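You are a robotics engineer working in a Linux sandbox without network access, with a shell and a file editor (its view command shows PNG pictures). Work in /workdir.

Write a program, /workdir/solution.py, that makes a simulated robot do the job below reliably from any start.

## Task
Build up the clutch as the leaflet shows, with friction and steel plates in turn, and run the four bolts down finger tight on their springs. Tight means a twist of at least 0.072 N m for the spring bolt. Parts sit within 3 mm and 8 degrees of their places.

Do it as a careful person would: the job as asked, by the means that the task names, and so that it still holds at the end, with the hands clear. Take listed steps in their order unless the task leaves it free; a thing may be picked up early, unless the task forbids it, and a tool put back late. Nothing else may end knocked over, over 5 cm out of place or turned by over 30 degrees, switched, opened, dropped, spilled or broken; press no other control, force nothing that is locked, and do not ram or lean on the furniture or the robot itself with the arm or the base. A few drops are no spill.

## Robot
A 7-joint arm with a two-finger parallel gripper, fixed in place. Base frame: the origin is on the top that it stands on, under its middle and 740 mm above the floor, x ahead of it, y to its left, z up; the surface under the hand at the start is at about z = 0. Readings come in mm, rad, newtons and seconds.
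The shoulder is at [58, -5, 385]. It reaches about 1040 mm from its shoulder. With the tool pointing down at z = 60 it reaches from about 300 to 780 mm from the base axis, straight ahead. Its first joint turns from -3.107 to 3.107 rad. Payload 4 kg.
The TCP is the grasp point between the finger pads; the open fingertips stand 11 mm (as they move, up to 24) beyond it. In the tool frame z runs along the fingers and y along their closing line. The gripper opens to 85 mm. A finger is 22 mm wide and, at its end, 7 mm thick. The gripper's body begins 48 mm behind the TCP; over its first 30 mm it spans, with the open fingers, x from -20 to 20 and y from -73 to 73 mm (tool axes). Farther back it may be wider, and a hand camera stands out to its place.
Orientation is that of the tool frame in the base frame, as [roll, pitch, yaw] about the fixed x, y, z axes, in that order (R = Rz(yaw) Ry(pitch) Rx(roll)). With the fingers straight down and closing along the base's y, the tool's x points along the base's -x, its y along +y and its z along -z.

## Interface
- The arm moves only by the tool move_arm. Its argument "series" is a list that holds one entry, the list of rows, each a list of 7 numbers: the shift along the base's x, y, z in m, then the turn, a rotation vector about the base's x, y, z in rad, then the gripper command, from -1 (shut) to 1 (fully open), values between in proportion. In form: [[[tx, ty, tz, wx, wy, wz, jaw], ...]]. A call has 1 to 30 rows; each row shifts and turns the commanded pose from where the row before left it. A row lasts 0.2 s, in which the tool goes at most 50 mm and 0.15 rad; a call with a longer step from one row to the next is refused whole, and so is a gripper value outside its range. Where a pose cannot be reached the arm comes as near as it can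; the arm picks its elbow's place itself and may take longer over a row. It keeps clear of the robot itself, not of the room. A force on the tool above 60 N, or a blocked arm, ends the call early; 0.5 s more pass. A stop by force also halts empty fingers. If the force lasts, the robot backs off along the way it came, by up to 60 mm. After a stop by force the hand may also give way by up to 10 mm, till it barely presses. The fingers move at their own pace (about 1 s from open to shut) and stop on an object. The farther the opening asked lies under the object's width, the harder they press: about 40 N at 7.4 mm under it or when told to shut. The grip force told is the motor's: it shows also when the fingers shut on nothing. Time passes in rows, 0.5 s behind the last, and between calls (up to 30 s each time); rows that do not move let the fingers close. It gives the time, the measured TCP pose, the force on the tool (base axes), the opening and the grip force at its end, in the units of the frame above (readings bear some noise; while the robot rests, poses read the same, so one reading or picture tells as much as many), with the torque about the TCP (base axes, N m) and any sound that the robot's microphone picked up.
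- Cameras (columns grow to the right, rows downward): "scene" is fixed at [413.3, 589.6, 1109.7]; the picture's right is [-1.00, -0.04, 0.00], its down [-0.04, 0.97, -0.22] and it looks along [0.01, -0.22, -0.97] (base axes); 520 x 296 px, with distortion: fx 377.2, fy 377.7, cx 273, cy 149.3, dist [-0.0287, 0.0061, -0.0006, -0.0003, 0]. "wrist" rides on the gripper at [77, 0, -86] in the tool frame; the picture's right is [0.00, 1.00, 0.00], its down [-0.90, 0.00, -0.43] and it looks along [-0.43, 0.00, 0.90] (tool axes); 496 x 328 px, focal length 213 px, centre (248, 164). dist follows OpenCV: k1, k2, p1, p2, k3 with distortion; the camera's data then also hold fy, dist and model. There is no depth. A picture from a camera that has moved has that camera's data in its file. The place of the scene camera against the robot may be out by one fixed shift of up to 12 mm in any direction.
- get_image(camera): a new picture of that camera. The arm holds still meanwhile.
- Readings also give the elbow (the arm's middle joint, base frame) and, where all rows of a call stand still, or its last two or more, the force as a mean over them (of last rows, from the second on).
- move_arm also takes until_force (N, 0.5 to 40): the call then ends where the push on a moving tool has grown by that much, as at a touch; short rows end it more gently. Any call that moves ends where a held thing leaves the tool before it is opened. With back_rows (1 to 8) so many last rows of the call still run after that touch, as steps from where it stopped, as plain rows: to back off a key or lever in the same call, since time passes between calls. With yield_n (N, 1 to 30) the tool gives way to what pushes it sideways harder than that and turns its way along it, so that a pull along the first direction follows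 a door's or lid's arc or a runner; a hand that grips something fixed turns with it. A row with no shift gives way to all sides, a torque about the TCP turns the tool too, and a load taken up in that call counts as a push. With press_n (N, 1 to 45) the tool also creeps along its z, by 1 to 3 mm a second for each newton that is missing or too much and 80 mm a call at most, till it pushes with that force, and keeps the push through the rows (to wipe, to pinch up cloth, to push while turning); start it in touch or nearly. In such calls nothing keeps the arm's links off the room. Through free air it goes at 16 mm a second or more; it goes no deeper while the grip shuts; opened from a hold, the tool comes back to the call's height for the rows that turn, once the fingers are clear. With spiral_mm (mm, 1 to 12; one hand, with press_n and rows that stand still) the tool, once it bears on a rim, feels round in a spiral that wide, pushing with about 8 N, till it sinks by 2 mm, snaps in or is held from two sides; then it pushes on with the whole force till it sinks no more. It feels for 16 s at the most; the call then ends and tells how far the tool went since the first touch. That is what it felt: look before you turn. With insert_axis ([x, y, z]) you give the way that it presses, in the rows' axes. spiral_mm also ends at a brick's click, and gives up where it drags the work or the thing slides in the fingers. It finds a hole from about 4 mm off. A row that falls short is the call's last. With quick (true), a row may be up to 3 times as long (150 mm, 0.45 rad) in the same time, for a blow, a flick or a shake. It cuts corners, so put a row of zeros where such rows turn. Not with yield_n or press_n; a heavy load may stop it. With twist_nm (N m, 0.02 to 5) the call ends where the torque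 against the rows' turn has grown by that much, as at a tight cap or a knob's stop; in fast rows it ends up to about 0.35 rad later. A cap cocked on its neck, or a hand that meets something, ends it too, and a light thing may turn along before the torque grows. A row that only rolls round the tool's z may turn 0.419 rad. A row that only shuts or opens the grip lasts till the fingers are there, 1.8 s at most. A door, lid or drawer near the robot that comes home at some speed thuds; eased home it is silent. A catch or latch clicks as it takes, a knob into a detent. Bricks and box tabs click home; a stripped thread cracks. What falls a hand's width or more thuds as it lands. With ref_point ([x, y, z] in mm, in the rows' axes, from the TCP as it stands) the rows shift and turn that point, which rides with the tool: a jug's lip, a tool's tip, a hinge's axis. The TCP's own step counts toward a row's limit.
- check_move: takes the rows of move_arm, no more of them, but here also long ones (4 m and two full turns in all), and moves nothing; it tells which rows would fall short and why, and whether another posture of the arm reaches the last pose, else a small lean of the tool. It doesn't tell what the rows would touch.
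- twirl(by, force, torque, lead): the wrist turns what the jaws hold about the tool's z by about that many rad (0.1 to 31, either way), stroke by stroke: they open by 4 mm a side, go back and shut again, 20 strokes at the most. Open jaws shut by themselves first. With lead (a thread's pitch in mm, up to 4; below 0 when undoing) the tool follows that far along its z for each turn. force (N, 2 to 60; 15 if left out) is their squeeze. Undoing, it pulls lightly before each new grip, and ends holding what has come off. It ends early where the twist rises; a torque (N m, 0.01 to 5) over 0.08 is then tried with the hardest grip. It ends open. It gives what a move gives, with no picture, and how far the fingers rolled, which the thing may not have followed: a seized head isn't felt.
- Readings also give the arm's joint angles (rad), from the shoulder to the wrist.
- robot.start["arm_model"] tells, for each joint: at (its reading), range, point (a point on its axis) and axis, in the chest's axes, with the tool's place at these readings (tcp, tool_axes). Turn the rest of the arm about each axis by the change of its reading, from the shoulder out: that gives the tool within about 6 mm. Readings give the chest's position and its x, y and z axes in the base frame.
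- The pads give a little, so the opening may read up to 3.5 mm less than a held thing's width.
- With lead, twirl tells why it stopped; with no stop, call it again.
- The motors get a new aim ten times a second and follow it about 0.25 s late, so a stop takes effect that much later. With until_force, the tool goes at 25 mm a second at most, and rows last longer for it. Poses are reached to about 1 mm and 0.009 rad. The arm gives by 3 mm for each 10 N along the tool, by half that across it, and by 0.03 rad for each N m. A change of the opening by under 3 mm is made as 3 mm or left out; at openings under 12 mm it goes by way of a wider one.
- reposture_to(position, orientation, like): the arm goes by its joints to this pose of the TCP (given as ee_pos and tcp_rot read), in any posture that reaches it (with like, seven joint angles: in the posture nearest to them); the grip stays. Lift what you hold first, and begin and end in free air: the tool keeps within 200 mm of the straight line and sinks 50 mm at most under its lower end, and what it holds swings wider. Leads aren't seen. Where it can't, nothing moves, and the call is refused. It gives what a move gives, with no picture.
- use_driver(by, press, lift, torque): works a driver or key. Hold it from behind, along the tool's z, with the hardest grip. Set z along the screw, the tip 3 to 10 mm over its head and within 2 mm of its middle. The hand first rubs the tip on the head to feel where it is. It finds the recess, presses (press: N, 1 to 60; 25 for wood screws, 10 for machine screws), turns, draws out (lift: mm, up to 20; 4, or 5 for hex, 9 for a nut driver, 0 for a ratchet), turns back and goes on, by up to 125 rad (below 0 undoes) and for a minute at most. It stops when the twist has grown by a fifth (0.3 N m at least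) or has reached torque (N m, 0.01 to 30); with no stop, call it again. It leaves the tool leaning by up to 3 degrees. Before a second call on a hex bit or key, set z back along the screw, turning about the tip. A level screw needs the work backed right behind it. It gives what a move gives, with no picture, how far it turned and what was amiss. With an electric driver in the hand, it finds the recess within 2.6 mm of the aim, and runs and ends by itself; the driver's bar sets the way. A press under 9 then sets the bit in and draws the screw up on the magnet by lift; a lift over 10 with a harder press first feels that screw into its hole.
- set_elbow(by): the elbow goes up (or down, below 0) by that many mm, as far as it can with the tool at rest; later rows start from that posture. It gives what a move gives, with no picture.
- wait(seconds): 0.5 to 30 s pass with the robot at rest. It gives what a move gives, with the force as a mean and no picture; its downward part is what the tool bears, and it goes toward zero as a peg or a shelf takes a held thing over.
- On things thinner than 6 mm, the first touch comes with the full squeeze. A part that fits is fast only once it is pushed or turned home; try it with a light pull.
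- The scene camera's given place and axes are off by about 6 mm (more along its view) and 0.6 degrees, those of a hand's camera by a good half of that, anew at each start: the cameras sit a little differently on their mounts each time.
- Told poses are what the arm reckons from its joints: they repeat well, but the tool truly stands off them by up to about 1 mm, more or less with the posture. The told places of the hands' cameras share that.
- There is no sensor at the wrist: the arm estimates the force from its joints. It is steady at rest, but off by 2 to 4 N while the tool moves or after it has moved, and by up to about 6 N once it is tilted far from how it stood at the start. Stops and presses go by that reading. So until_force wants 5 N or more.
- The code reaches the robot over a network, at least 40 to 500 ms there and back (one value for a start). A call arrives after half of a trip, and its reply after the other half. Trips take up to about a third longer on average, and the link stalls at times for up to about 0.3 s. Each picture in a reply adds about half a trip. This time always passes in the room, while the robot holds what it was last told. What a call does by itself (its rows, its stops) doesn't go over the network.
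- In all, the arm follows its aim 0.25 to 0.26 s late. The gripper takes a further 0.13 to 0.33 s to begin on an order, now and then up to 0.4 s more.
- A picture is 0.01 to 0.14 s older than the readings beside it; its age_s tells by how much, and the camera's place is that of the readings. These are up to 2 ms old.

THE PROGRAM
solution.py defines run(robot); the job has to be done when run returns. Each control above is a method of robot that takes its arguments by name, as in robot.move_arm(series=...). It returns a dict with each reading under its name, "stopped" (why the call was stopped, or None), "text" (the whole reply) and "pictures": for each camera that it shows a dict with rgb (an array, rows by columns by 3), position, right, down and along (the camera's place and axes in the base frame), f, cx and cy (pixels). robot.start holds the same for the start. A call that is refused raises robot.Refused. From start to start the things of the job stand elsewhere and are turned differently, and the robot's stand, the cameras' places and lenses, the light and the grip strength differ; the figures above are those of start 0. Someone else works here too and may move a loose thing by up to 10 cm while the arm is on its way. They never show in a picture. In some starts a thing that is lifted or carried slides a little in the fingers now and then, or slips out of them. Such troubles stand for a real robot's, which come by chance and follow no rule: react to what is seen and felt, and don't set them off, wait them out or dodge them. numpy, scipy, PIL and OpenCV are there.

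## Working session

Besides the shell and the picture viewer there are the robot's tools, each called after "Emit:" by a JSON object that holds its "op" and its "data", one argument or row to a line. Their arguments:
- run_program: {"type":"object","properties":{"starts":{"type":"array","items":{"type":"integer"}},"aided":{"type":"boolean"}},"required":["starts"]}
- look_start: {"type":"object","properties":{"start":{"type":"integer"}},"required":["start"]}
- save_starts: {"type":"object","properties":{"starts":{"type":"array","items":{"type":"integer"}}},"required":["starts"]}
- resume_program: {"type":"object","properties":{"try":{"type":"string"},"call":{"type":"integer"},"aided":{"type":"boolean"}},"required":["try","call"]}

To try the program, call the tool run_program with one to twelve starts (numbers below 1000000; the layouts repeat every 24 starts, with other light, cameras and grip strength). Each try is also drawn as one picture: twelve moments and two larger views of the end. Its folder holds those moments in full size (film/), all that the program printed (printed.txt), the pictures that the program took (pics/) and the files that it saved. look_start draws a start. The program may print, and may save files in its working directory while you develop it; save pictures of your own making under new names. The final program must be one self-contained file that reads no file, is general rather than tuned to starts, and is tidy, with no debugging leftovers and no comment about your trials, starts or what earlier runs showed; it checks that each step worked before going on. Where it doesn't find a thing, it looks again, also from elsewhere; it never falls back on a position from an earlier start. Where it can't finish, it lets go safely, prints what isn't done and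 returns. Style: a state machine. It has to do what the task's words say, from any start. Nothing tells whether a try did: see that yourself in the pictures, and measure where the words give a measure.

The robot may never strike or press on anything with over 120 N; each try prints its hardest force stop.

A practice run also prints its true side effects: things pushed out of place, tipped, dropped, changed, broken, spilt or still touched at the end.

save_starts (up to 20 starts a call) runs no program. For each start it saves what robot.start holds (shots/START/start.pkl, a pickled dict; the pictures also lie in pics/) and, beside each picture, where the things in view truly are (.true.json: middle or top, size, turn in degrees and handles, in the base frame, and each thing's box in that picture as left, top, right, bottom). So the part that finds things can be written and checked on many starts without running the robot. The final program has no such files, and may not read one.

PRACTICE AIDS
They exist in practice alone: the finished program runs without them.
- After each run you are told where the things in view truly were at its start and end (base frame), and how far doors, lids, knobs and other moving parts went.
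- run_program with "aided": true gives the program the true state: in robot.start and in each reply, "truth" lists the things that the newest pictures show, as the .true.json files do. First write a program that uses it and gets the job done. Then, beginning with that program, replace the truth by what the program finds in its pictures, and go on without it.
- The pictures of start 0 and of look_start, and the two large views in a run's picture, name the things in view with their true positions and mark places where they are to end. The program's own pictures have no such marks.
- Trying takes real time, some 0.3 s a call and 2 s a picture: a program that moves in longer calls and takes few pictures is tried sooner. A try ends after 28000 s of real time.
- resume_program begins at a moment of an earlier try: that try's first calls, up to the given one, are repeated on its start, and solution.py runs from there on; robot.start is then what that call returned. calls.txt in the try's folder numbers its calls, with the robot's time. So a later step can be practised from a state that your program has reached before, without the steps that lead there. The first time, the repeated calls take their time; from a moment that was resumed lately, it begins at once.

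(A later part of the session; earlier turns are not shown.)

```bash
cd /workdir && cat src/e_parts.py src/f_bench.py
```

```text
# ---------------------------------------------------------------------------------------------
# The loose parts: their shapes and colours, and how they are found in pictures
# ---------------------------------------------------------------------------------------------

def greyish(picture):
    return ramp(picture.warm, 0.12, 0.24) * ramp(picture.warm, 0.62, 0.48)


def brownish(picture):
    return ramp(picture.warm, 0.4, 0.6) * ramp(picture.red, 0.85, 0.7)


def bluish(picture):
    return ramp(picture.warm, -0.1, -0.32)


def with_glare(picture, share):
    """Adds to a colour's share the small washed-out spots that border on it."""
    count, spots, stats, _ = cv2.connectedComponentsWithStats(np.uint8(picture.smooth[..., 0] > 235))
    rim = cv2.dilate(share, np.ones((5, 5))) > 0.5
    own = (np.bincount(spots[rim], minlength=count) > 0.1 * stats[:, 4]) & (stats[:, 4] < 1200)
    return np.maximum(share, own[spots] & (spots > 0))


def brassy(picture):
    share = np.maximum(ramp(picture.yellow - 1.3 * picture.red, 0.06, 0.26),
                       ramp(picture.yellow, 0.6, 0.75) * ramp(picture.red, 0.5, 0.42))
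    share *= ramp(picture.yellow, 0.15, 0.35)
    shine = ramp(picture.bright, 0.5, 0.8) * ramp(picture.yellow, 0.2, 0.3)
    return with_glare(picture, np.maximum(share, shine * (cv2.dilate(share, np.ones((3, 3))) > 0.5)))


def coppery(picture):
    return with_glare(picture, ramp(picture.yellow - 0.2 * picture.red, 0.14, 0.34) * ramp(picture.red, 0.2, 0.42)
                      * ramp(picture.yellow - 1.3 * picture.red, 0.25, 0.1))


def grey_or_red(picture):
    return np.maximum(greyish(picture), ramp(picture.red - picture.yellow, 0.03, 0.12))


def off_mat(picture):
    return np.maximum(ramp(np.abs(picture.warm), 0.12, 0.26), ramp(picture.red, 0.1, 0.2))


@dataclass(eq=False)
class Kind:
    """A kind of part. All are turned about their own z; drums are (radius, low, high[, bore])."""
    name: str
    count: int
    drums: list
    colour: callable
    rests: tuple = (0,)                      # the tilts, in degrees, at which it lies still
    circles: Outline = None                  # edges that are the same at any turn about z
    marks: Outline = None                    # edges that show the turn
    repeats: int = 1                         # how often they repeat round z

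    @property
    def radius(self):
        return max(drum[0] for drum in self.drums)

    @property
    def middle(self):
        return UP * (self.drums[0][1] + self.drums[-1][2]) / 2

    @property
    def outline(self):
        return self.circles if self.marks is None else self.circles + self.marks

    def pieces(self, sunk=False):
        """Convex pieces for its patch of colour, which is a little smaller than the part.

        The foot of a part that is sunk in a hole is left out.
        """
        ends = self.drums[0][1] + 1.0, self.drums[-1][2] - 0.5
        return [Tube(NO_SHIFT, radius - 0.6, *np.clip((low, high), *ends)).pieces()[0]
                for radius, low, high in (self.drums[1:] if sunk else self.drums)]

    def points(self):
        return np.vstack([piece for solid in self.solids(NO_SHIFT) for piece in solid.pieces()])

    def resting(self, place, R, floor):
        """Its pose with its origin over a place when it rests on a level floor."""
        return Pose(vec(*place[:2], floor - (self.points() @ R[2]).min()), R)

    def solids(self, pose):
        return [Tube(pose, *drum) for drum in self.drums]

    def own_hiders(self, pose):
        return [Tube(pose, 16, 7, 17)] if self is PRESSURE else []


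def tab(inner, outer, half, z):
    return (stroke((inner, -half, z), (outer, -half, z), 3) + stroke((outer, half, z), (inner, half, z), 3)
            + stroke((outer, -half, z), (outer, half, z), 4))


FRICTION = Kind("friction plate", 4, [(55.8, 0, 3, 45), (61.7, 0, 3, 55)], brownish,
                circles=arc(45.9, 3, 64), repeats=8,
                marks=(tab(56.5, 62.2, 6.1, 2.3) + arc(55.85, 3, 6, 0.14, PI / 4 - 0.14)).repeated(8))
STEEL = Kind("steel plate", 3, [(55.5, 0, 2, 42)], greyish,
             circles=arc(55.5, 2, 72, wall=2), repeats=12,
             marks=(arc(44.6, 2, 3, -0.09, 0.09, -2) + arc(42, 2, 3, 0.15, PI / 6 - 0.15, -2)
                    + stroke((42.4, 5, 2), (43.8, 5, 2), 1)
                    + stroke((42.4, -5, 2), (43.8, -5, 2), 1)).repeated(12))
PRESSURE = Kind("pressure plate", 1, [(55, 0, 6.3), (16.6, 6.3, 18.3)], greyish,
                circles=arc(55, 6.3, 72, wall=6.3) + arc(16.6, 18.3, 24) + arc(13.3, 18.3, 24),
                marks=arc(6.1, 5.5, 16, centre=POSTS[0][:2]).repeated(4), repeats=4)
BEARING = Kind("release bearing", 1, [(13, 0, 8)], grey_or_red,
               circles=arc(13, 8, 32, wall=8) + arc(10.64, 8, 32) + arc(7.23, 8, 24) + arc(4.9, 8, 16))
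PIN = Kind("lifter pin", 1, [(4.2, 0, 14.5), (7.5, 14.5, 23)], coppery, rests=(0, 77, 90, 180))
SPRING = Kind("spring", 4, [(8.5, 0, 27)], bluish, rests=(0, 90))
BOLT = Kind("bolt", 4, [(2.8, -13, 0), (9.5, 0, 1.2), (6.6, 1.2, 10)], brassy, rests=(0, 61, 110, 180))
RINGS = (FRICTION, STEEL)
PLATES = RINGS + (PRESSURE,)
KINDS = PLATES + (BEARING, SPRING, BOLT, PIN)


@dataclass(eq=False)
class Part:
    kind: Kind
    pose: Pose
    measured: bool = False                   # False while only its middle is roughly known
    fitted: bool = False
    tight: bool = False
    failures: int = 0
    shunned: list = field(default_factory=list)      # turns of the tool whose grips have failed

    @property
    def middle(self):
        return self.pose(self.kind.middle)

    def sits_at(self, pose):
        """Whether a pose found for it is the one that it should have. A bolt's height is free."""
        return (pose is not None and flat_distance(pose(self.kind.middle), self.middle) < 3
                and pose.tilt < (0.06 if self.kind in PLATES else 0.14)
                and (self.kind is BOLT or -3 < pose.p[2] - self.pose.p[2] < 2.4))

    def solids(self):
        if self.measured or self.kind in PLATES:
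            return self.kind.solids(self.pose)
        return [Tube(Pose(self.middle), 13, -13, 13)]


def spot_plates(kind, pictures, centre, half):
    """Scores and middles of what looks like plates of a kind."""
    def template(x, y):
        r = np.hypot(x, y)
        if kind is PRESSURE:
            return [(r < 52, 1.0), ((r > 60) & (r < 72), -1.0)]
        return [((r > 46) & (r < 54), 1.0), ((r > 25) & (r < 39), -0.7), ((r > 62) & (r < 72), -0.5)]

    found = []
    for height in (3, 14):
        grid = Grid(centre, half, 2.5, height + kind.middle[2])
        found += grid.matches(grid.mosaic(pictures, kind.colour)[0], template, 75, [0], 8, 30)
    return [(score, pose.p) for score, pose in found]


def spot_small(kind, pictures, hiders, heights):
    """Scores and middles of lone patches of a kind's colour that the pictures agree on."""
    shares = [cv2.GaussianBlur(kind.colour(picture) * picture.free, (0, 0), 1.0) for picture in pictures]
    circle = heading(np.arange(12) * PI / 6)[:, :2]

    def scores(picture, share, places):
        size = picture.focal[0] * (kind.radius + 1) / np.maximum(picture.camera.local(places)[:, 2], 50)
        inner, outer = (sample(share, picture.project(places)[:, None] + k * size[:, None, None] * circle)
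                        for k in (0.55, 2.1))
        return inner.mean(1) - 0.5 * (outer.mean(1) + outer.max(1))

    places = []
    for picture, share in zip(pictures, shares):
        rays = picture.rays(np.argwhere(share > 0.3)[:, ::-1])
        rays = rays[rays[:, 2] < -0.35]
        on_table = picture.camera.p + rays * ((15 - picture.camera.p[2]) / rays[:, 2:])
        score = scores(picture, share, on_table)
        for k in strongest(score, on_table, 20, 30, least=0.12):
            places += [picture.camera.p + rays[k] * (z - picture.camera.p[2]) / rays[k, 2] for z in heights]
    if not places:
        return []
    places, total, weight = np.array(places), 0.0, 0.15
    for picture, share in zip(pictures, shares):
        trust = picture.sees(places, hiders) * np.minimum(
            1, (350 / np.linalg.norm(places - picture.camera.p, axis=1)) ** 3)
        total, weight = total + trust * scores(picture, share, places), weight + trust
    return list(zip(total / weight - 0.001 * places[:, 2], places))


def strongest(scores, places, apart, count, least):
    """The indices of the best scores whose places lie apart."""
    scores, found = np.array(scores, float), []
    while len(found) < count and len(scores) and scores.max() > least:
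        found.append(int(scores.argmax()))
        scores[flat_distance(places, places[found[-1]]) < apart] = -9
    return found


def fit_edges(kind, pictures, middle, hiders, floors=()):
    """The pose of a flat part near a place and the share of its edges that fit.

    Lying level on one of the floors, given by their heights, counts as the likelier pose.
    """
    height, fits = middle[2] - kind.middle[2], []
    starts = [(height + rise, 1) for rise in (0, -5, 5)] + [(z, 0) for z in floors if abs(z - height) < 10]
    for z, loose in starts:
        lean = 0.12 * loose * (kind is not BEARING)
        pose = slide_outline(pictures, kind.circles, level(*middle[:2], z), 9, 1.5, lambda _: hiders)
        pose, _ = fit_outline(pictures, kind.circles, pose, freedoms((6, 6, 6 * loose, lean, lean, 0)),
                              (7, 5, 4, 3, 2) if lean else (2,), lambda _: hiders)
        if kind.marks is not None:
            poses = [pose.turned(turn) for turn in np.arange(0, 2 * PI / kind.repeats, 0.015)]
            pose = poses[scan_outline(pictures, kind.marks, poses, lambda _: hiders).argmax()]
        free = freedoms((4, 4, 4 * loose, lean, lean, 0.06 * (kind is not BEARING)))
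        pose, share = fit_outline(pictures, kind.outline, pose, free, (2.5, 2, 1.5, 1.5),
                                  lambda at: hiders + kind.own_hiders(at))
        fits.append((share - 0.1 * loose, pose, share))
    return max(fits, key=lambda fit: fit[0])[1:]


def fit_small(kind, pictures, middle, hiders, alike, floors):
    """The pose of a small part near a place and how well its silhouette fits.

    It is set down on one of the floors, given by their heights, if it is near enough to one.
    Where two ways of lying fit about as well, two pictures are not taken to be enough.
    """
    patches = [Patch(picture, middle, 19, kind.colour, hiders, alike) for picture in pictures]
    fits = []
    for tilt in np.radians(kind.rests):
        lying, sunk = 0.1 < tilt < 3, kind is BOLT and tilt == 0
        pieces = kind.pieces(sunk)
        centre = UP * (3 if sunk else 1) if kind is BOLT else kind.middle
        turns = [rot_z(yaw) @ rot_y(tilt) for yaw in np.arange(0, 2 * PI if lying else 0.1, PI / 9)]
        poses = sorted((Pose(middle - R @ centre, R) for R in turns),
                       key=lambda pose: -sum(patch.overlap(pieces, pose) for patch in patches))
        for pose in poses[:1] + [other for other in poses if other.axis @ poses[0].axis < 0.4][:1]:
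            pose, quality = fit_silhouette(patches, pieces, pose, freedoms((6, 6, 6, 0, 0, 0.6 * lying)))
            lowest = pose.p[2] if sunk else pose(kind.points())[:, 2].min()
            gap = min((floor - lowest for floor in floors if floor > 15 or not sunk), key=abs, default=99)
            if abs(gap) < 3:
                pose, quality = fit_silhouette(patches, pieces, pose.shifted(gap * UP),
                                               freedoms((4, 4, 0, 0, 0, 0.3 * lying)))
            fits.append((pose, quality - 0.08 * (abs(gap) >= 3)))
    pose, quality = max(fits, key=lambda fit: fit[1])
    doubtful = any(other.axis @ pose.axis < 0.85 and score > quality - 0.05 for other, score in fits)
    return pose, 0.0 if doubtful and len(pictures) < 3 and kind is not SPRING else quality


def refit(kind, pictures, pose, free, hiders, alike, sunk=False):
    """A part's pose trimmed to some pictures, and how well it fits."""
    if kind.circles is None:
        patches = [Patch(picture, pose(kind.middle), 19, kind.colour, hiders, alike) for picture in pictures]
        return fit_silhouette(patches, kind.pieces(sunk), pose, free)
    return fit_outline(pictures, kind.outline, pose, free, (5, 4, 3, 2, 1.5),
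                       lambda at: hiders + kind.own_hiders(at))


def ring_colour(kind, pictures, pose, hiders):
    """How much of the visible face of a ring at a pose is of the ring's colour."""
    face = pose(np.vstack([radius * heading(np.arange(60) * PI / 30) for radius in (48, 52)]) + 2 * kind.middle)
    shares = np.concatenate([picture.at(kind.colour(picture), face)[picture.sees(face, hiders)]
                             for picture in pictures])
    return float(shares.sum() / max(len(shares), 10))


# ---------------------------------------------------------------------------------------------
# What is known of the bench
# ---------------------------------------------------------------------------------------------

STATION_HALF = 490.0                         # from the basket to the next work place, either way


def basket_solids(pose):
    corners = [Tube(pose @ level(66 * x, 60 * y), 6.5, 0, 12.5) for x in (-1, 1) for y in (-1, 1)]
    return ([Box(pose, (*BASE_HALF, BASE_TOP + 1)), Tube(pose, 69, 0, 19), Tube(pose, 61.5, 0, FLANGE_TOP),
             Tube(pose, 61.5, 0, RIM_TOP, 58.9), Tube(pose, 44, 0, HUB_TOP)] + corners
            + [Tube(pose @ level(*post[:2]), 5.5, 0, POST_TOP) for post in POSTS])


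class Bench:
    """The fixed things and the parts. In the basket's frame the leaflet stands toward -y."""

    def __init__(self, headroom):
        self.basket = self.leaflet = self.block = None
        self.parts = []
        self.headroom = headroom             # the hand stays above this until the bench is known
        self.overview = []                   # pictures that show the whole station
        self.rests = []                      # places on the rails where rings have lain
        self.empty = []                      # (kind, place) where a close look found no such part

    def loose(self, *kinds):
        return [part for part in self.parts if part.kind in (kinds or KINDS) and not part.fitted]

    def fitted(self, *kinds):
        return [part for part in self.parts if part.kind in (kinds or KINDS) and part.fitted]

    def missing(self, kind):
        return kind.count - sum(part.kind is kind for part in self.parts)

    def block_solid(self):
        return Box(self.block, (*BLOCK_HALF, BLOCK_TOP))

    def fixtures(self):
        found = basket_solids(self.basket)
        found.append(leaflet_solid(self.basket @ level(0, -150), 90) if self.leaflet is None
                     else leaflet_solid(self.leaflet))
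        if self.block is not None:
            found.append(self.block_solid())
            found += [Tube(self.block @ level(x, -23), 6, 0, 27) for x in (-92, -46, 0, 46)]
        return found

    def surroundings(self):
        """Room that is kept clear: behind the leaflet, and over the neighbouring work places."""
        zones = [Box(self.basket @ level(0, -845), (3000, 500, 3000))]
        for side in (-1, 1):
            zones += [Box(self.basket @ level(side * (start + 500), front - 500), (500, 500, height))
                      for start, front, height in ((STATION_HALF, 500, 25), (STATION_HALF, -30, 105),
                                                   (STATION_HALF + 120, -130, 290))]
        return zones

    def things(self, but=None):
        return self.fixtures() + [solid for part in self.parts if part is not but for solid in part.solids()]

    def obstacles(self, but=None):
        """All that the arm must not touch."""
        return STAND + self.surroundings() + self.things(but)

    def airspace(self, but=None):
        """The obstacles for free travel, with a layer over the bench for what is not known."""
        layer = Tube(level(*SHOULDER[:2]), 3000, 0, self.headroom, 200 if self.headroom > 150 else -1e3)
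        return [layer] + (STAND if self.basket is None else self.obstacles(but))

    def hiders(self, place, but=None):
        """The solids near a place that may hide it, shrunk a little so as not to hide too much."""
        return [Shrunk(solid, 0.7) for solid in self.things(but) if solid.distance(place) < 130]

    def clutch_hiders(self, but):
        """What stands up from the basket and may hide its edges or a part in it."""
        return basket_hiders(self.basket) + [Shrunk(solid, 0.7) for part in self.fitted()
                                             if part is not but and part.kind not in RINGS
                                             for solid in part.solids()]

    def alike(self, part):
        """The solids whose colour may be taken for that of a part."""
        if part.kind is not PIN:
            return []
        others = self.loose(FRICTION, BOLT) + self.fitted(BOLT)
        return [self.block_solid()] + [solid for other in others if other.measured for solid in other.solids()]

    def candidates(self, kind, pictures):
        """Parts that the pictures suggest and that are not yet known, the likeliest first."""
        hiders = [Tube(self.basket, 61, 0, 40), Tube(self.basket, 61, 0, RIM_TOP, 59),
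                  leaflet_solid(self.leaflet)]
        if kind in PLATES:
            found = spot_plates(kind, pictures, self.basket.p, STATION_HALF + 130)
        else:
            found = spot_small(kind, pictures, hiders, (4, 10, 18, 24, 33, 50, 70))
        if kind is BEARING:
            found.append((0.9, self.block((92, -23, 24))))
        apart = 40 if kind in PLATES else 14
        rivals = [part.middle for part in self.parts if part.kind is kind
                  or part.kind not in PLATES and kind not in PLATES]
        if kind in RINGS:
            rivals += [self.basket.p] + [part.middle for part in self.loose(*RINGS)]
        rivals += [place for other, place in self.empty if other is kind]
        found = [(score - 0.3 * (abs(self.basket.local(place)[0]) > STATION_HALF), place)
                 for score, place in found
                 if clearance(STAND + hiders, place[None], table=False) > 0
                 and abs(self.basket.local(place)[0]) < STATION_HALF + 100
                 and all(flat_distance(place, other) > apart for other in rivals)]
        ranked = []
        for k in strongest([f[0] for f in found], np.array([f[1] for f in found]), apart, kind.count + 3, 0.2):
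            score, place = found[k]
            part = Part(kind, Pose(place - kind.middle))
            if kind.circles is not None:
                near = sorted((picture for picture in pictures if picture.sees(place, hiders)),
                              key=lambda picture: np.linalg.norm(picture.camera.p - place))[:3]
                pose, share = fit_edges(kind, near, place, hiders) if near else (None, 0.0)
                if share < 0.45:
                    continue
                score *= share
                part.pose = pose if kind in PLATES else part.pose
            ranked.append((score, part))
        return [part for _, part in sorted(ranked, key=lambda item: -item[0])]

    def take_stock(self, pictures, kinds=KINDS):
        for kind in kinds:
            if self.missing(kind):
                self.parts += self.candidates(kind, pictures)[:self.missing(kind)]

    def floors(self, kind, place):
        """The heights of the level tops at a place on which a part may lie."""
        tops = [(Box(self.basket, (*BASE_HALF, 1)), BASE_TOP + 1), (self.block_solid(), BLOCK_TOP)]
        tops += [(Tube(self.basket, 50, 0, 1), PLATE_SEAT + 5.5)] * len(self.fitted(PRESSURE))
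        return [0] + [RAIL_TOP] * (kind in PLATES) + [
            top for solid, top in tops if solid.distance(place * [1, 1, 0]) < 8]

    def measure(self, part, pictures):
        """Fits a part to close pictures of its place; tells whether it is there."""
        kind, place = part.kind, part.middle
        hiders = self.hiders(place, part)
        if kind in PLATES:
            found = [(score, at) for score, at in spot_plates(kind, pictures, place, 120) if score > 0.2]
        else:
            found = spot_small(kind, pictures, hiders, np.arange(2, max(45, place[2] + 25), 3))
        found = [(score - flat_distance(at, place) / 150, at) for score, at in found
                 if flat_distance(at, place) < 25]
        spot = max(found, key=lambda item: item[0])[1] if found else place
        if kind.circles is None:
            pose, quality = fit_small(kind, pictures, spot, hiders, self.alike(part), self.floors(kind, spot))
        else:
            pose, quality = fit_edges(kind, pictures, spot, hiders, self.floors(kind, spot))
            if quality < 0.6 and found:
                pose, quality = max((pose, quality), fit_edges(kind, pictures, place, hiders, self.floors(kind, place)),
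                                    key=lambda fit: fit[1])
            if kind in RINGS and flat_distance(pose.p, self.basket.p) < 30:
                quality = min(quality, ring_colour(kind, pictures, pose, self.clutch_hiders(part)))
        note("measure", kind.name, len(pictures), quality, self.basket.local(pose(kind.middle)), np.degrees(pose.tilt))
        if quality > 0.52:
            part.pose, part.measured = pose, True
            if kind in RINGS and pose.p[2] == RAIL_TOP and all(flat_distance(pose.p, p) > 60 for p in self.rests):
                self.rests.append(pose.p)
        return quality > 0.52

    def find_on_seat(self, part, pictures):
        """The pose of a part on or above the seat that it was put on, or None if it is not there."""
        kind = part.kind
        hiders = self.clutch_hiders(part)
        fits = [refit(kind, pictures, part.pose.shifted(rise * UP), freedoms((2, 2, 3, 0.05, 0.05, 0.03)),
                      hiders, self.alike(part), kind in (PIN, BOLT)) for rise in (0, 4, 9, 15, 24)]
        if kind is FRICTION:
            fits.append(fit_edges(kind, pictures, self.basket.p + (RIM_TOP + 1) * UP, hiders))
        if kind is BEARING:
            fits.append(fit_edges(kind, pictures, part.middle + 4 * UP, hiders))
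        pose, quality = max(fits, key=lambda fit: fit[1])
        note("seat", kind.name, quality, ring_colour(kind, pictures, pose, hiders) if kind in RINGS else 0, pose.offset_from(part.pose))
        if kind in RINGS:
            return pose if quality > 0.4 and ring_colour(kind, pictures, pose, hiders) > 0.55 else None
        return pose if quality > (0.55 if kind is PRESSURE else 0.48) else None

    def clutter(self, pictures, place):
        """The low things near a place, such as rails, that are not among the known solids."""
        grid = Grid(place, 110, 1.5, 10)
        known = [solid for solid in self.things() if solid.distance(place) < 220]
        free = marked = np.zeros(grid.points.shape[:2], bool)
        for picture in pictures:
            seen = picture.at(picture.free * ~picture.cover(known, 2), grid.points) > 0.99
            other = picture.at(off_mat(picture), grid.points) > 0.5
            free, marked = free | seen & ~other, marked | seen & other
        marked = ndimage.binary_opening(marked & ~free, np.ones((2, 2)))
        return Clutter(grid.points[0, 0], grid.cell, marked, RAIL_TOP + 0.5)

    def free_spots(self, radius, near, but=None):
        """Places on the bare mat with room all round and in easy reach, the best first."""
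        grid = Grid(self.basket.p, STATION_HALF, 5.0, 0)
        other, seen = grid.mosaic(self.overview, off_mat)
        room = grid.cell * ndimage.distance_transform_edt(np.pad(seen & (other < 0.5), 1))[1:-1, 1:-1]
        places, room = grid.points[::2, ::2].reshape(-1, 3), room[::2, ::2].ravel()
        for part in self.loose():
            if part is not but:
                room = np.minimum(room, flat_distance(places, part.middle) - part.kind.radius - 5)
        tall = clearance(STAND + [leaflet_solid(self.leaflet), Tube(self.basket, 62, 0, 90)],
                         places[:, None] + 60 * UP, table=False)
        cost = (np.maximum(0, np.abs(flat_distance(places, SHOULDER) - 460) - 60) / 100
                + flat_distance(places, near) / 400 + np.maximum(0, 170 - tall) / 60
                + np.maximum(0, radius + 30 - room) / 40)
        return places[strongest(np.where(room > radius, -cost, -9), places, 70, 4, -8)]
```

```bash
cd /workdir && cat src/g_eyes.py src/h_plan.py
```

```text
# ---------------------------------------------------------------------------------------------
# Looking
# ---------------------------------------------------------------------------------------------

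class Eyes:
    """Aims the hand camera, and fills the bench with what it sees."""

    def __init__(self, arm, bench):
        self.arm, self.bench = arm, bench
        self.mount = NO_SHIFT                # where the hand camera is, from where it is told to be
        self.mat = None

    def snap(self):
        data = self.arm.robot.get_image(camera="wrist")["pictures"]["wrist"]
        return Picture(data, self.mount, self.arm.pose, self.arm.opening, self.mat)

    @staticmethod
    def aim(target, distance, yaw, slant):
        """The tool's pose for a view toward yaw, slant off the vertical, clear of the fingers."""
        R = rot_z(yaw) @ rot_y(0.33 - slant) @ tool_down(0)
        sight = heading(yaw) * np.sin(slant) - UP * np.cos(slant)
        return Pose(target - distance * sight - R @ CAMERA_ON_TOOL.p, R)

    def look(self, target, distance, slant=0.2, yaw=None, hiders=(), unlike=()):
        """Takes a picture of a place, from as near to the wished view as the arm can get.

        The view is not blocked by the hiders, and differs from those of the pictures in unlike.
        """
        arm, solids, views = self.arm, self.arm.solids(), []
        for way, lean, span in itertools.product(np.arange(16) * PI / 8 + (yaw or 0.0),
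                                                 np.arange(-0.35, 1.0, 0.15), (1.0, 1.2, 1.5)):
            pose = self.aim(target, span * distance, way, lean)
            sight = unit(pose(CAMERA_ON_TOOL.p) - target)
            cost = 1.5 * abs(abs(lean) - slant) + 0.3 * (lean < 0) + 2.5 * (span - 1)
            cost += 0 if yaw is None else abs(wrap(way - yaw))
            cost += 0.15 * angle_between(pose.R, arm.pose.R)
            cost += sum(3 * max(0, 1.3 * slant - np.arccos(min(1, sight @ unit(other.camera.p - target))))
                        for other in unlike)
            views.append((cost, pose))
        way = np.linspace(0, 1, 40)[4:, None]
        ranked = []
        for cost, pose in sorted(views, key=lambda view: view[0]):
            if len(ranked) >= 4 and cost > min(item[0] for item in ranked):
                break
            if (arm.hand_gaps(pose.p[None], pose.R[None], solids)[0] < 8 or 0 > clearance(
                    list(hiders) + STAND, target + way * (pose(CAMERA_ON_TOOL.p) - target), 6, False)):
                continue
            best = arm.choose(pose, solids, arm.joints)
            if best:
                ranked.append((cost + 0.5 * best[0], pose))
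        for _, pose in sorted(ranked, key=lambda item: item[0])[:4]:
            try:
                arm.travel(pose)
            except NoWay:
                continue
            return self.snap()
        raise NoWay("no view of a place")

    def look_round(self, views):
        """Pictures for those of the views, given as arguments of look, that can be had."""
        pictures = []
        for view in views:
            try:
                pictures.append(self.look(*view))
            except NoWay:
                continue
        return pictures

    def find_basket(self):
        """Finds the basket and returns a picture of it from above."""
        scene = Picture(self.arm.robot.get_image(camera="scene")["pictures"]["scene"])
        places = [pose.p for pose in sorted(spot_baskets(scene), key=lambda pose: pose.p[0] < 150)]
        places += [SHOULDER * [1, 1, 0] + 470 * heading(turn) for turn in (0, 0.6, -0.6, 1.2, -1.2)]
        for place in places:
            for picture in self.look_round([(place, 440, 0.1)]):
                basket = locate_basket(picture, place)
                if basket is None:
                    continue
                self.mat = mat_colour(picture, basket)
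                picture.set_mat(self.mat)
                scene.set_mat(mat_colour(scene, basket))
                self.bench.basket = face_leaflet([picture, scene], basket)
                if self.bench.basket is not None:
                    return picture
        raise Trouble("the clutch basket was not found")

    def learn_station(self):
        """Finds the fixed things, and the error of the hand camera's mount by views of the basket."""
        bench = self.bench
        pictures = [self.find_basket()]
        bench.headroom = 110
        outward = bearing_of(bench.basket.p - SHOULDER)
        for height, distance, views in ((50, 300, ((0.45, 1), (0.45, -1), (0.45, 0))),
                                        (70, 190, ((0.5, 1), (0.5, -1), (0.5, 0), (0.1, 0)))):
            pictures += self.look_round((bench.basket.p + height * UP, distance, slant,
                                         outward + side * PI / 2, bench.fixtures()[-1:])
                                        for slant, side in views)
            bench.basket, share, self.mount = calibrate(pictures, bench.basket, self.mount)
            bench.leaflet = locate_leaflet(pictures, bench.basket)
            bench.headroom = 90
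        if share < 0.5:
            raise Trouble("the basket could not be measured")
        bench.overview = pictures + self.survey()
        bench.leaflet = locate_leaflet(bench.overview, bench.basket)
        if bench.leaflet is None:
            raise Trouble("the leaflet was not found")
        bench.block = locate_block(bench.overview, bench.basket.p, STATION_HALF, bench.fixtures())
        if bench.block is None:
            raise Trouble("the spring block was not found")
        bench.take_stock(bench.overview)
        bench.headroom = 24

    def survey(self, radius=300, turn=0.0):
        """Pictures of the whole station."""
        hiders = [leaflet_solid(self.bench.leaflet or self.bench.basket @ level(0, -158))]
        places = [self.bench.basket(radius * heading(turn + k * PI / 4)) for k in range(5)]
        if flat_distance(places[0], self.arm.pose.p) > flat_distance(places[-1], self.arm.pose.p):
            places.reverse()
        return self.look_round((place, 400, 0.2, None, hiders) for place in places)

    def look_about(self, place):
        """Pictures from three sides of the bench round a place."""
        pictures = []
        for _ in range(3):
            pictures += self.look_round([(place, 270, 0.4, None, self.bench.fixtures()[1:], pictures)])
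        return pictures

    def inspect(self, part, yaw=None):
        """Measures a part in close pictures and returns them, or None if it is not there."""
        bench, pictures = self.bench, []
        distance, slant = (215, 0.35) if part.kind in PLATES else (165, 0.62)
        for count in (0, 2, 3, 2):
            hiders = bench.hiders(part.middle, part)
            blocking = [solid for solid in hiders if solid.distance(part.middle + 30 * UP) < 60]
            pictures.append(self.look(part.middle + 4 * UP, distance, slant, None if pictures else yaw,
                                      blocking, pictures))
            if count and bench.measure(part, pictures[-count:]):
                return pictures
        return None

    def verify(self, part):
        """The pose of a part on or above its seat, or None. In doubt it takes a second look."""
        pictures, leaflet = [], [leaflet_solid(self.bench.leaflet)]
        for _ in range(2):
            for _ in range(2):
                pictures.append(self.look(part.middle, 170, 0.5, None, leaflet, pictures))
            pose = self.bench.find_on_seat(part, pictures[-2:])
            if part.sits_at(pose):
                break
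        return pose

    def drift(self, picture, name, held):
        """How far the basket or the block seems shifted as the arm stands now."""
        bench = self.bench
        if name not in ("basket", "block"):
            return NO_SHIFT
        pose, outline = (bench.basket, BASKET_OUTLINE) if name == "basket" else (bench.block, BLOCK_OUTLINE)
        hiders = bench.clutch_hiders(held) + held.kind.solids(held.pose)
        found, share = fit_outline([picture], outline, pose, freedoms((2, 2, 2, 0, 0, 0.01)), (3, 2, 1.5, 1.5),
                                   lambda _: hiders)
        note("drift", share, found.offset_from(pose))
        return found @ pose.inverse if share > 0.45 else NO_SHIFT


# ---------------------------------------------------------------------------------------------
# Planning how a part is held and where it is let go
# ---------------------------------------------------------------------------------------------

MOST_LEAN = np.radians(51)
HOVER = 36.0                                 # the hand stops this far above a grip to look
LET_GO = 4.0                                 # the jaws open by this much to let go
TURNS = np.arange(24) * PI / 12
ROLLS = (0.0, 0.17, 0.3)


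@dataclass
class Pinch:
    """A place to hold a part: the pads close along the y of a frame given in the part's own."""
    frame: Pose
    width: float
    depth: float                             # how far the fingertips should reach past its origin
    cost: float = 0.0
    sure: bool = True                        # False if the part may turn as the jaws shut


def wall_pinch(radius, angle, z, width, cost=0.0, roll=0.0):
    """A pinch across a ring's wall. With a roll the hand leans out, which lets the arm reach farther."""
    frame = Pose(radius * heading(angle) + z * UP, rot_z(angle - PI / 2) @ rot(vec(-roll, 0, 0)))
    return Pinch(frame, width * np.cos(roll) + 2 * z * np.sin(roll), 7.5, cost + 4 * roll)


def rough_pinches(part):
    """Pinches across a small part from any side, to lift it out of a tight place."""
    points, pinches = part.pose(part.kind.points()), []
    for yaw in TURNS[:1 if abs(part.pose.axis[2]) > 0.97 else 12]:
        across = Pose(part.middle, rot_z(yaw)).local(points)
        low, high = across.min(0), across.max(0)
        frame = Pose(part.middle, rot_z(yaw)) @ Pose((low + high) / 2)
        pinches.append(Pinch(part.pose.inverse @ frame, high[1] - low[1], 7.0, sure=False))
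    return pinches


HEAD_PINCH = Pinch(level(0, 0, 5.2), 11.0, 3.2)
PINCHES = {
    FRICTION: [wall_pinch(*wall, roll) for roll in ROLLS
               for wall in ((49.7, PI / 8, 1.5, 11.7, 0.0), (52.6, 0.0, 1.5, 17.5, 0.5))],
    STEEL: [wall_pinch(48.5, PI / 12, 1.0, 14.0, 0.1)]
    + [wall_pinch(48.0, 0.0, 1.0, 14.5, 0.0, roll) for roll in ROLLS],
    PRESSURE: [Pinch(level(0, 0, 14.5), 33.2, 5.0)],
    BEARING: [Pinch(level(0, 0, 6.0), 26.0, 3.0)],
    PIN: [Pinch(level(0, 0, 18.8), 15.0, 5.0), Pinch(level(0, 0, 5.0), 8.4, 5.0, 0.5)],
    SPRING: [Pinch(level(0, 0, 19.0), 17.0, 7.0)],
    BOLT: [Pinch(level(0, 0, 0.6), 19.0, 7.0)],
}


@dataclass
class Target:
    """Where a part may be put, as poses that are all as good, and what that asks of the grip."""
    name: str
    poses: list
    drop: float                              # how far above it the part may be let go
    top: float                               # the height of the things round it
    lean: float = MOST_LEAN
    pinches: list = None
    snug: bool = False                       # whether it may have to be felt for
    press: float = 0.0                       # how far the hand aims beyond it, to be sure of a touch
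    fall: float = 0.0                        # how far the part slides on by itself


@dataclass
class Grip:
    pinch: Pinch
    hold: Pose                               # the tool in the part's frame
    start: Pose                              # the part, turned about its z to suit the hold
    gape: float                              # the opening before the jaws shut


def lean_of(R):
    """How far the fingers point away from straight down."""
    return np.arccos(np.clip(-R[..., 2, 2], -1, 1))


class Planner:
    """Finds the cheapest way to take a part and put it on a target."""

    def __init__(self, arm, bench, part, clutter=()):
        self.arm, self.part = arm, part
        self.solids = bench.obstacles(part) + list(clutter)
        self.reach_costs = {}
        self.work = 0                        # tool poses that have been tried against the solids

    def reach_cost(self, tool):
        """How awkward it is for the arm to come down to a pose; infinite if it cannot."""
        key = tuple(np.round(np.r_[tool.p / 12, 40 * tool.R[:, 1:].ravel()]))
        if key not in self.reach_costs:
            cost, near = np.inf, self.arm.joints
            above = self.arm.choose(tool.shifted((HOVER + 12) * UP), self.solids, near)
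            if above:
                below = self.arm.choose(tool, self.solids, above[1])
                if below and np.abs(below[1] - above[1]).max() < 0.7:
                    cost = 0.4 * (above[0] + below[0])
            self.reach_costs[key] = cost
        return self.reach_costs[key]

    def gaps(self, tools, openings, rise=0.0, extra=()):
        """For each tool pose, the least gap round the fingers and that round the rest of the hand."""
        p, R = np.array([tool.p for tool in tools]) + rise * UP, np.array([tool.R for tool in tools])
        self.work += len(tools) + 4
        tips, balls = p + 10 * R[:, :, 2], hand_balls(openings[-1])
        fingers = np.vstack([finger_points(round(opening)) for opening in openings])
        near = [solid for solid in self.solids + list(extra) if solid.distance(tips).min() < 55]
        body = clearance(self.solids, p[:, None] + np.einsum("nij,kj->nki", R, balls[:, :3]), balls[:, 3])
        return clearance(near, p[:, None] + np.einsum("nij,kj->nki", R, fingers)), body

    def cheapest(self, tools, costs):
        """The least total cost among the tool poses, with its index."""
        best = np.inf, None
        for k in np.argsort(costs):
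            if costs[k] >= best[0]:
                break
            best = min(best, (costs[k] + self.reach_cost(tools[k]), k), key=lambda item: item[0])
        return best

    def best_grip(self, pinch, hold):
        """The cost and the grip that suit a hold best."""
        kind, pose = self.part.kind, self.part.pose
        turns = (np.arange(kind.repeats) * 2 * PI / kind.repeats if kind.marks is not None
                 else TURNS if abs(pose.axis[2]) > 0.97 else [0.0])
        starts = [start for start in map(pose.turned, turns)
                  if np.linalg.norm(start(hold((0, 0, -WRIST))) - SHOULDER) < UPPER_ARM + FOREARM - 7]
        tools, best = [start @ hold for start in starts], (np.inf, None)
        for spare, penalty in ((10, 0.0), (6, 0.5)):
            if best[0] <= penalty or not starts:
                break
            openings = (pinch.width + 2, pinch.width + spare)
            fingers, body = self.gaps(tools, openings)
            costs = np.where((fingers > 0.5) & (body > 3), penalty, np.inf)
            if np.isfinite(costs).any():
                aside, _ = self.gaps(tools, openings, 4.0)
                costs += 0.3 * np.maximum(0, 4 - aside) + 0.04 * np.maximum(0, 15 - body)
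                costs += [sum(angle_between(tool.R, R) < 0.5 for R in self.part.shunned) for tool in tools]
                cost, k = self.cheapest(tools, costs)
                if cost < best[0]:
                    best = cost, Grip(pinch, hold, starts[k], pinch.width + spare)
        return best

    def rises(self, pinch, hold, goals, drop):
        """For each goal, how far above it the hand is clear enough to let go."""
        tools = [goal @ hold for goal in goals]
        openings = (pinch.width, pinch.width + LET_GO)
        rises, open_ones = np.full(len(tools), np.inf), np.arange(len(tools))
        rise = 0.0
        while rise <= drop and len(open_ones):
            fingers, body = self.gaps([tools[k] for k in open_ones], openings, rise)
            short = np.maximum(1.0 - fingers, 5.0 - body)
            rises[open_ones[short <= 0]] = rise
            open_ones = open_ones[short > 0]
            rise += max(0.5, short[short > 0].min(initial=99))
        return rises

    def best_goal(self, pinch, hold, target):
        """The cost, and the pose on the target with the height above it, that suit a hold best."""
        goals = [goal for goal in target.poses if lean_of(goal.R @ hold.R) < target.lean + 0.02]
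        if not goals:
            return np.inf, None
        rises = self.rises(pinch, hold, goals, target.drop)
        if not np.isfinite(rises).any():
            return np.inf, None
        tools = [(goal @ hold).shifted(min(rise, target.drop) * UP) for goal, rise in zip(goals, rises)]
        _, body = self.gaps(tools, (pinch.width,))
        cost, k = self.cheapest(tools, 0.06 * rises + 0.04 * np.maximum(0, 15 - body))
        return cost, None if k is None else (goals[k], rises[k])

    def holds(self, target):
        """Pinches with tool poses in the part's frame, each with a cost, the cheapest first."""
        kind, pose, found = self.part.kind, self.part.pose, []
        goals = np.array([goal.R for goal in target.poses])
        own = kind.solids(NO_SHIFT)[:1 if kind in PLATES else 3]
        for pinch, lean, flip in itertools.product(target.pinches or PINCHES[kind],
                                                   np.radians(np.arange(-50, 51, 5)), (0, PI)):
            if not pinch.sure and round(np.degrees(lean)) % 15:
                continue
            upward = pose.R[2] @ pinch.frame.R
            slope = np.arctan2(upward[0], upward[2]) if upward[2] < 0.97 else 0.0
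            R = pinch.frame.R @ rot_y(lean + slope) @ tool_down(flip)
            last = lean_of(goals @ R).min()
            if last > target.lean + 0.01:
                continue
            depths = [*np.arange(pinch.depth, 1, -1.5)] + [pinch.frame.p[2] - 0.6] * (kind in RINGS)
            asides = (0, -4, 4, -7, 7) if abs(lean) > 0.25 and kind not in PLATES else (0,)
            for depth, aside in itertools.product(depths, asides):
                hold = Pose(pinch.frame.p + R @ (aside, 0, depth - finger_reach(pinch.width)), R)
                if clearance(own, hold(finger_points(round(pinch.width + 6))), table=False) > 0.3:
                    cost = pinch.cost + lean ** 2 + last ** 2 + 0.3 * abs(lean) + 0.07 * abs(aside)
                    cost += 4 * (1 / depth - 1 / pinch.depth) + 0.06 * (pinch.depth - depth)
                    found.append((cost, pinch, hold))
        return sorted(found, key=lambda item: item[0])

    def plan(self, target):
        """The best grip for putting the part on a target, or None."""
        best, self.work = (np.inf, None), 0
        for cost, pinch, hold in self.holds(target):
            if cost + 0.4 >= best[0] or self.work > (30000 if best[1] is None else 6000):
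                break
            taking, grip = self.best_grip(pinch, hold)
            if cost + taking < best[0]:
                total = cost + taking + self.best_goal(pinch, hold, target)[0]
                best = min(best, (total, grip), key=lambda item: item[0])
        return best[1]
```

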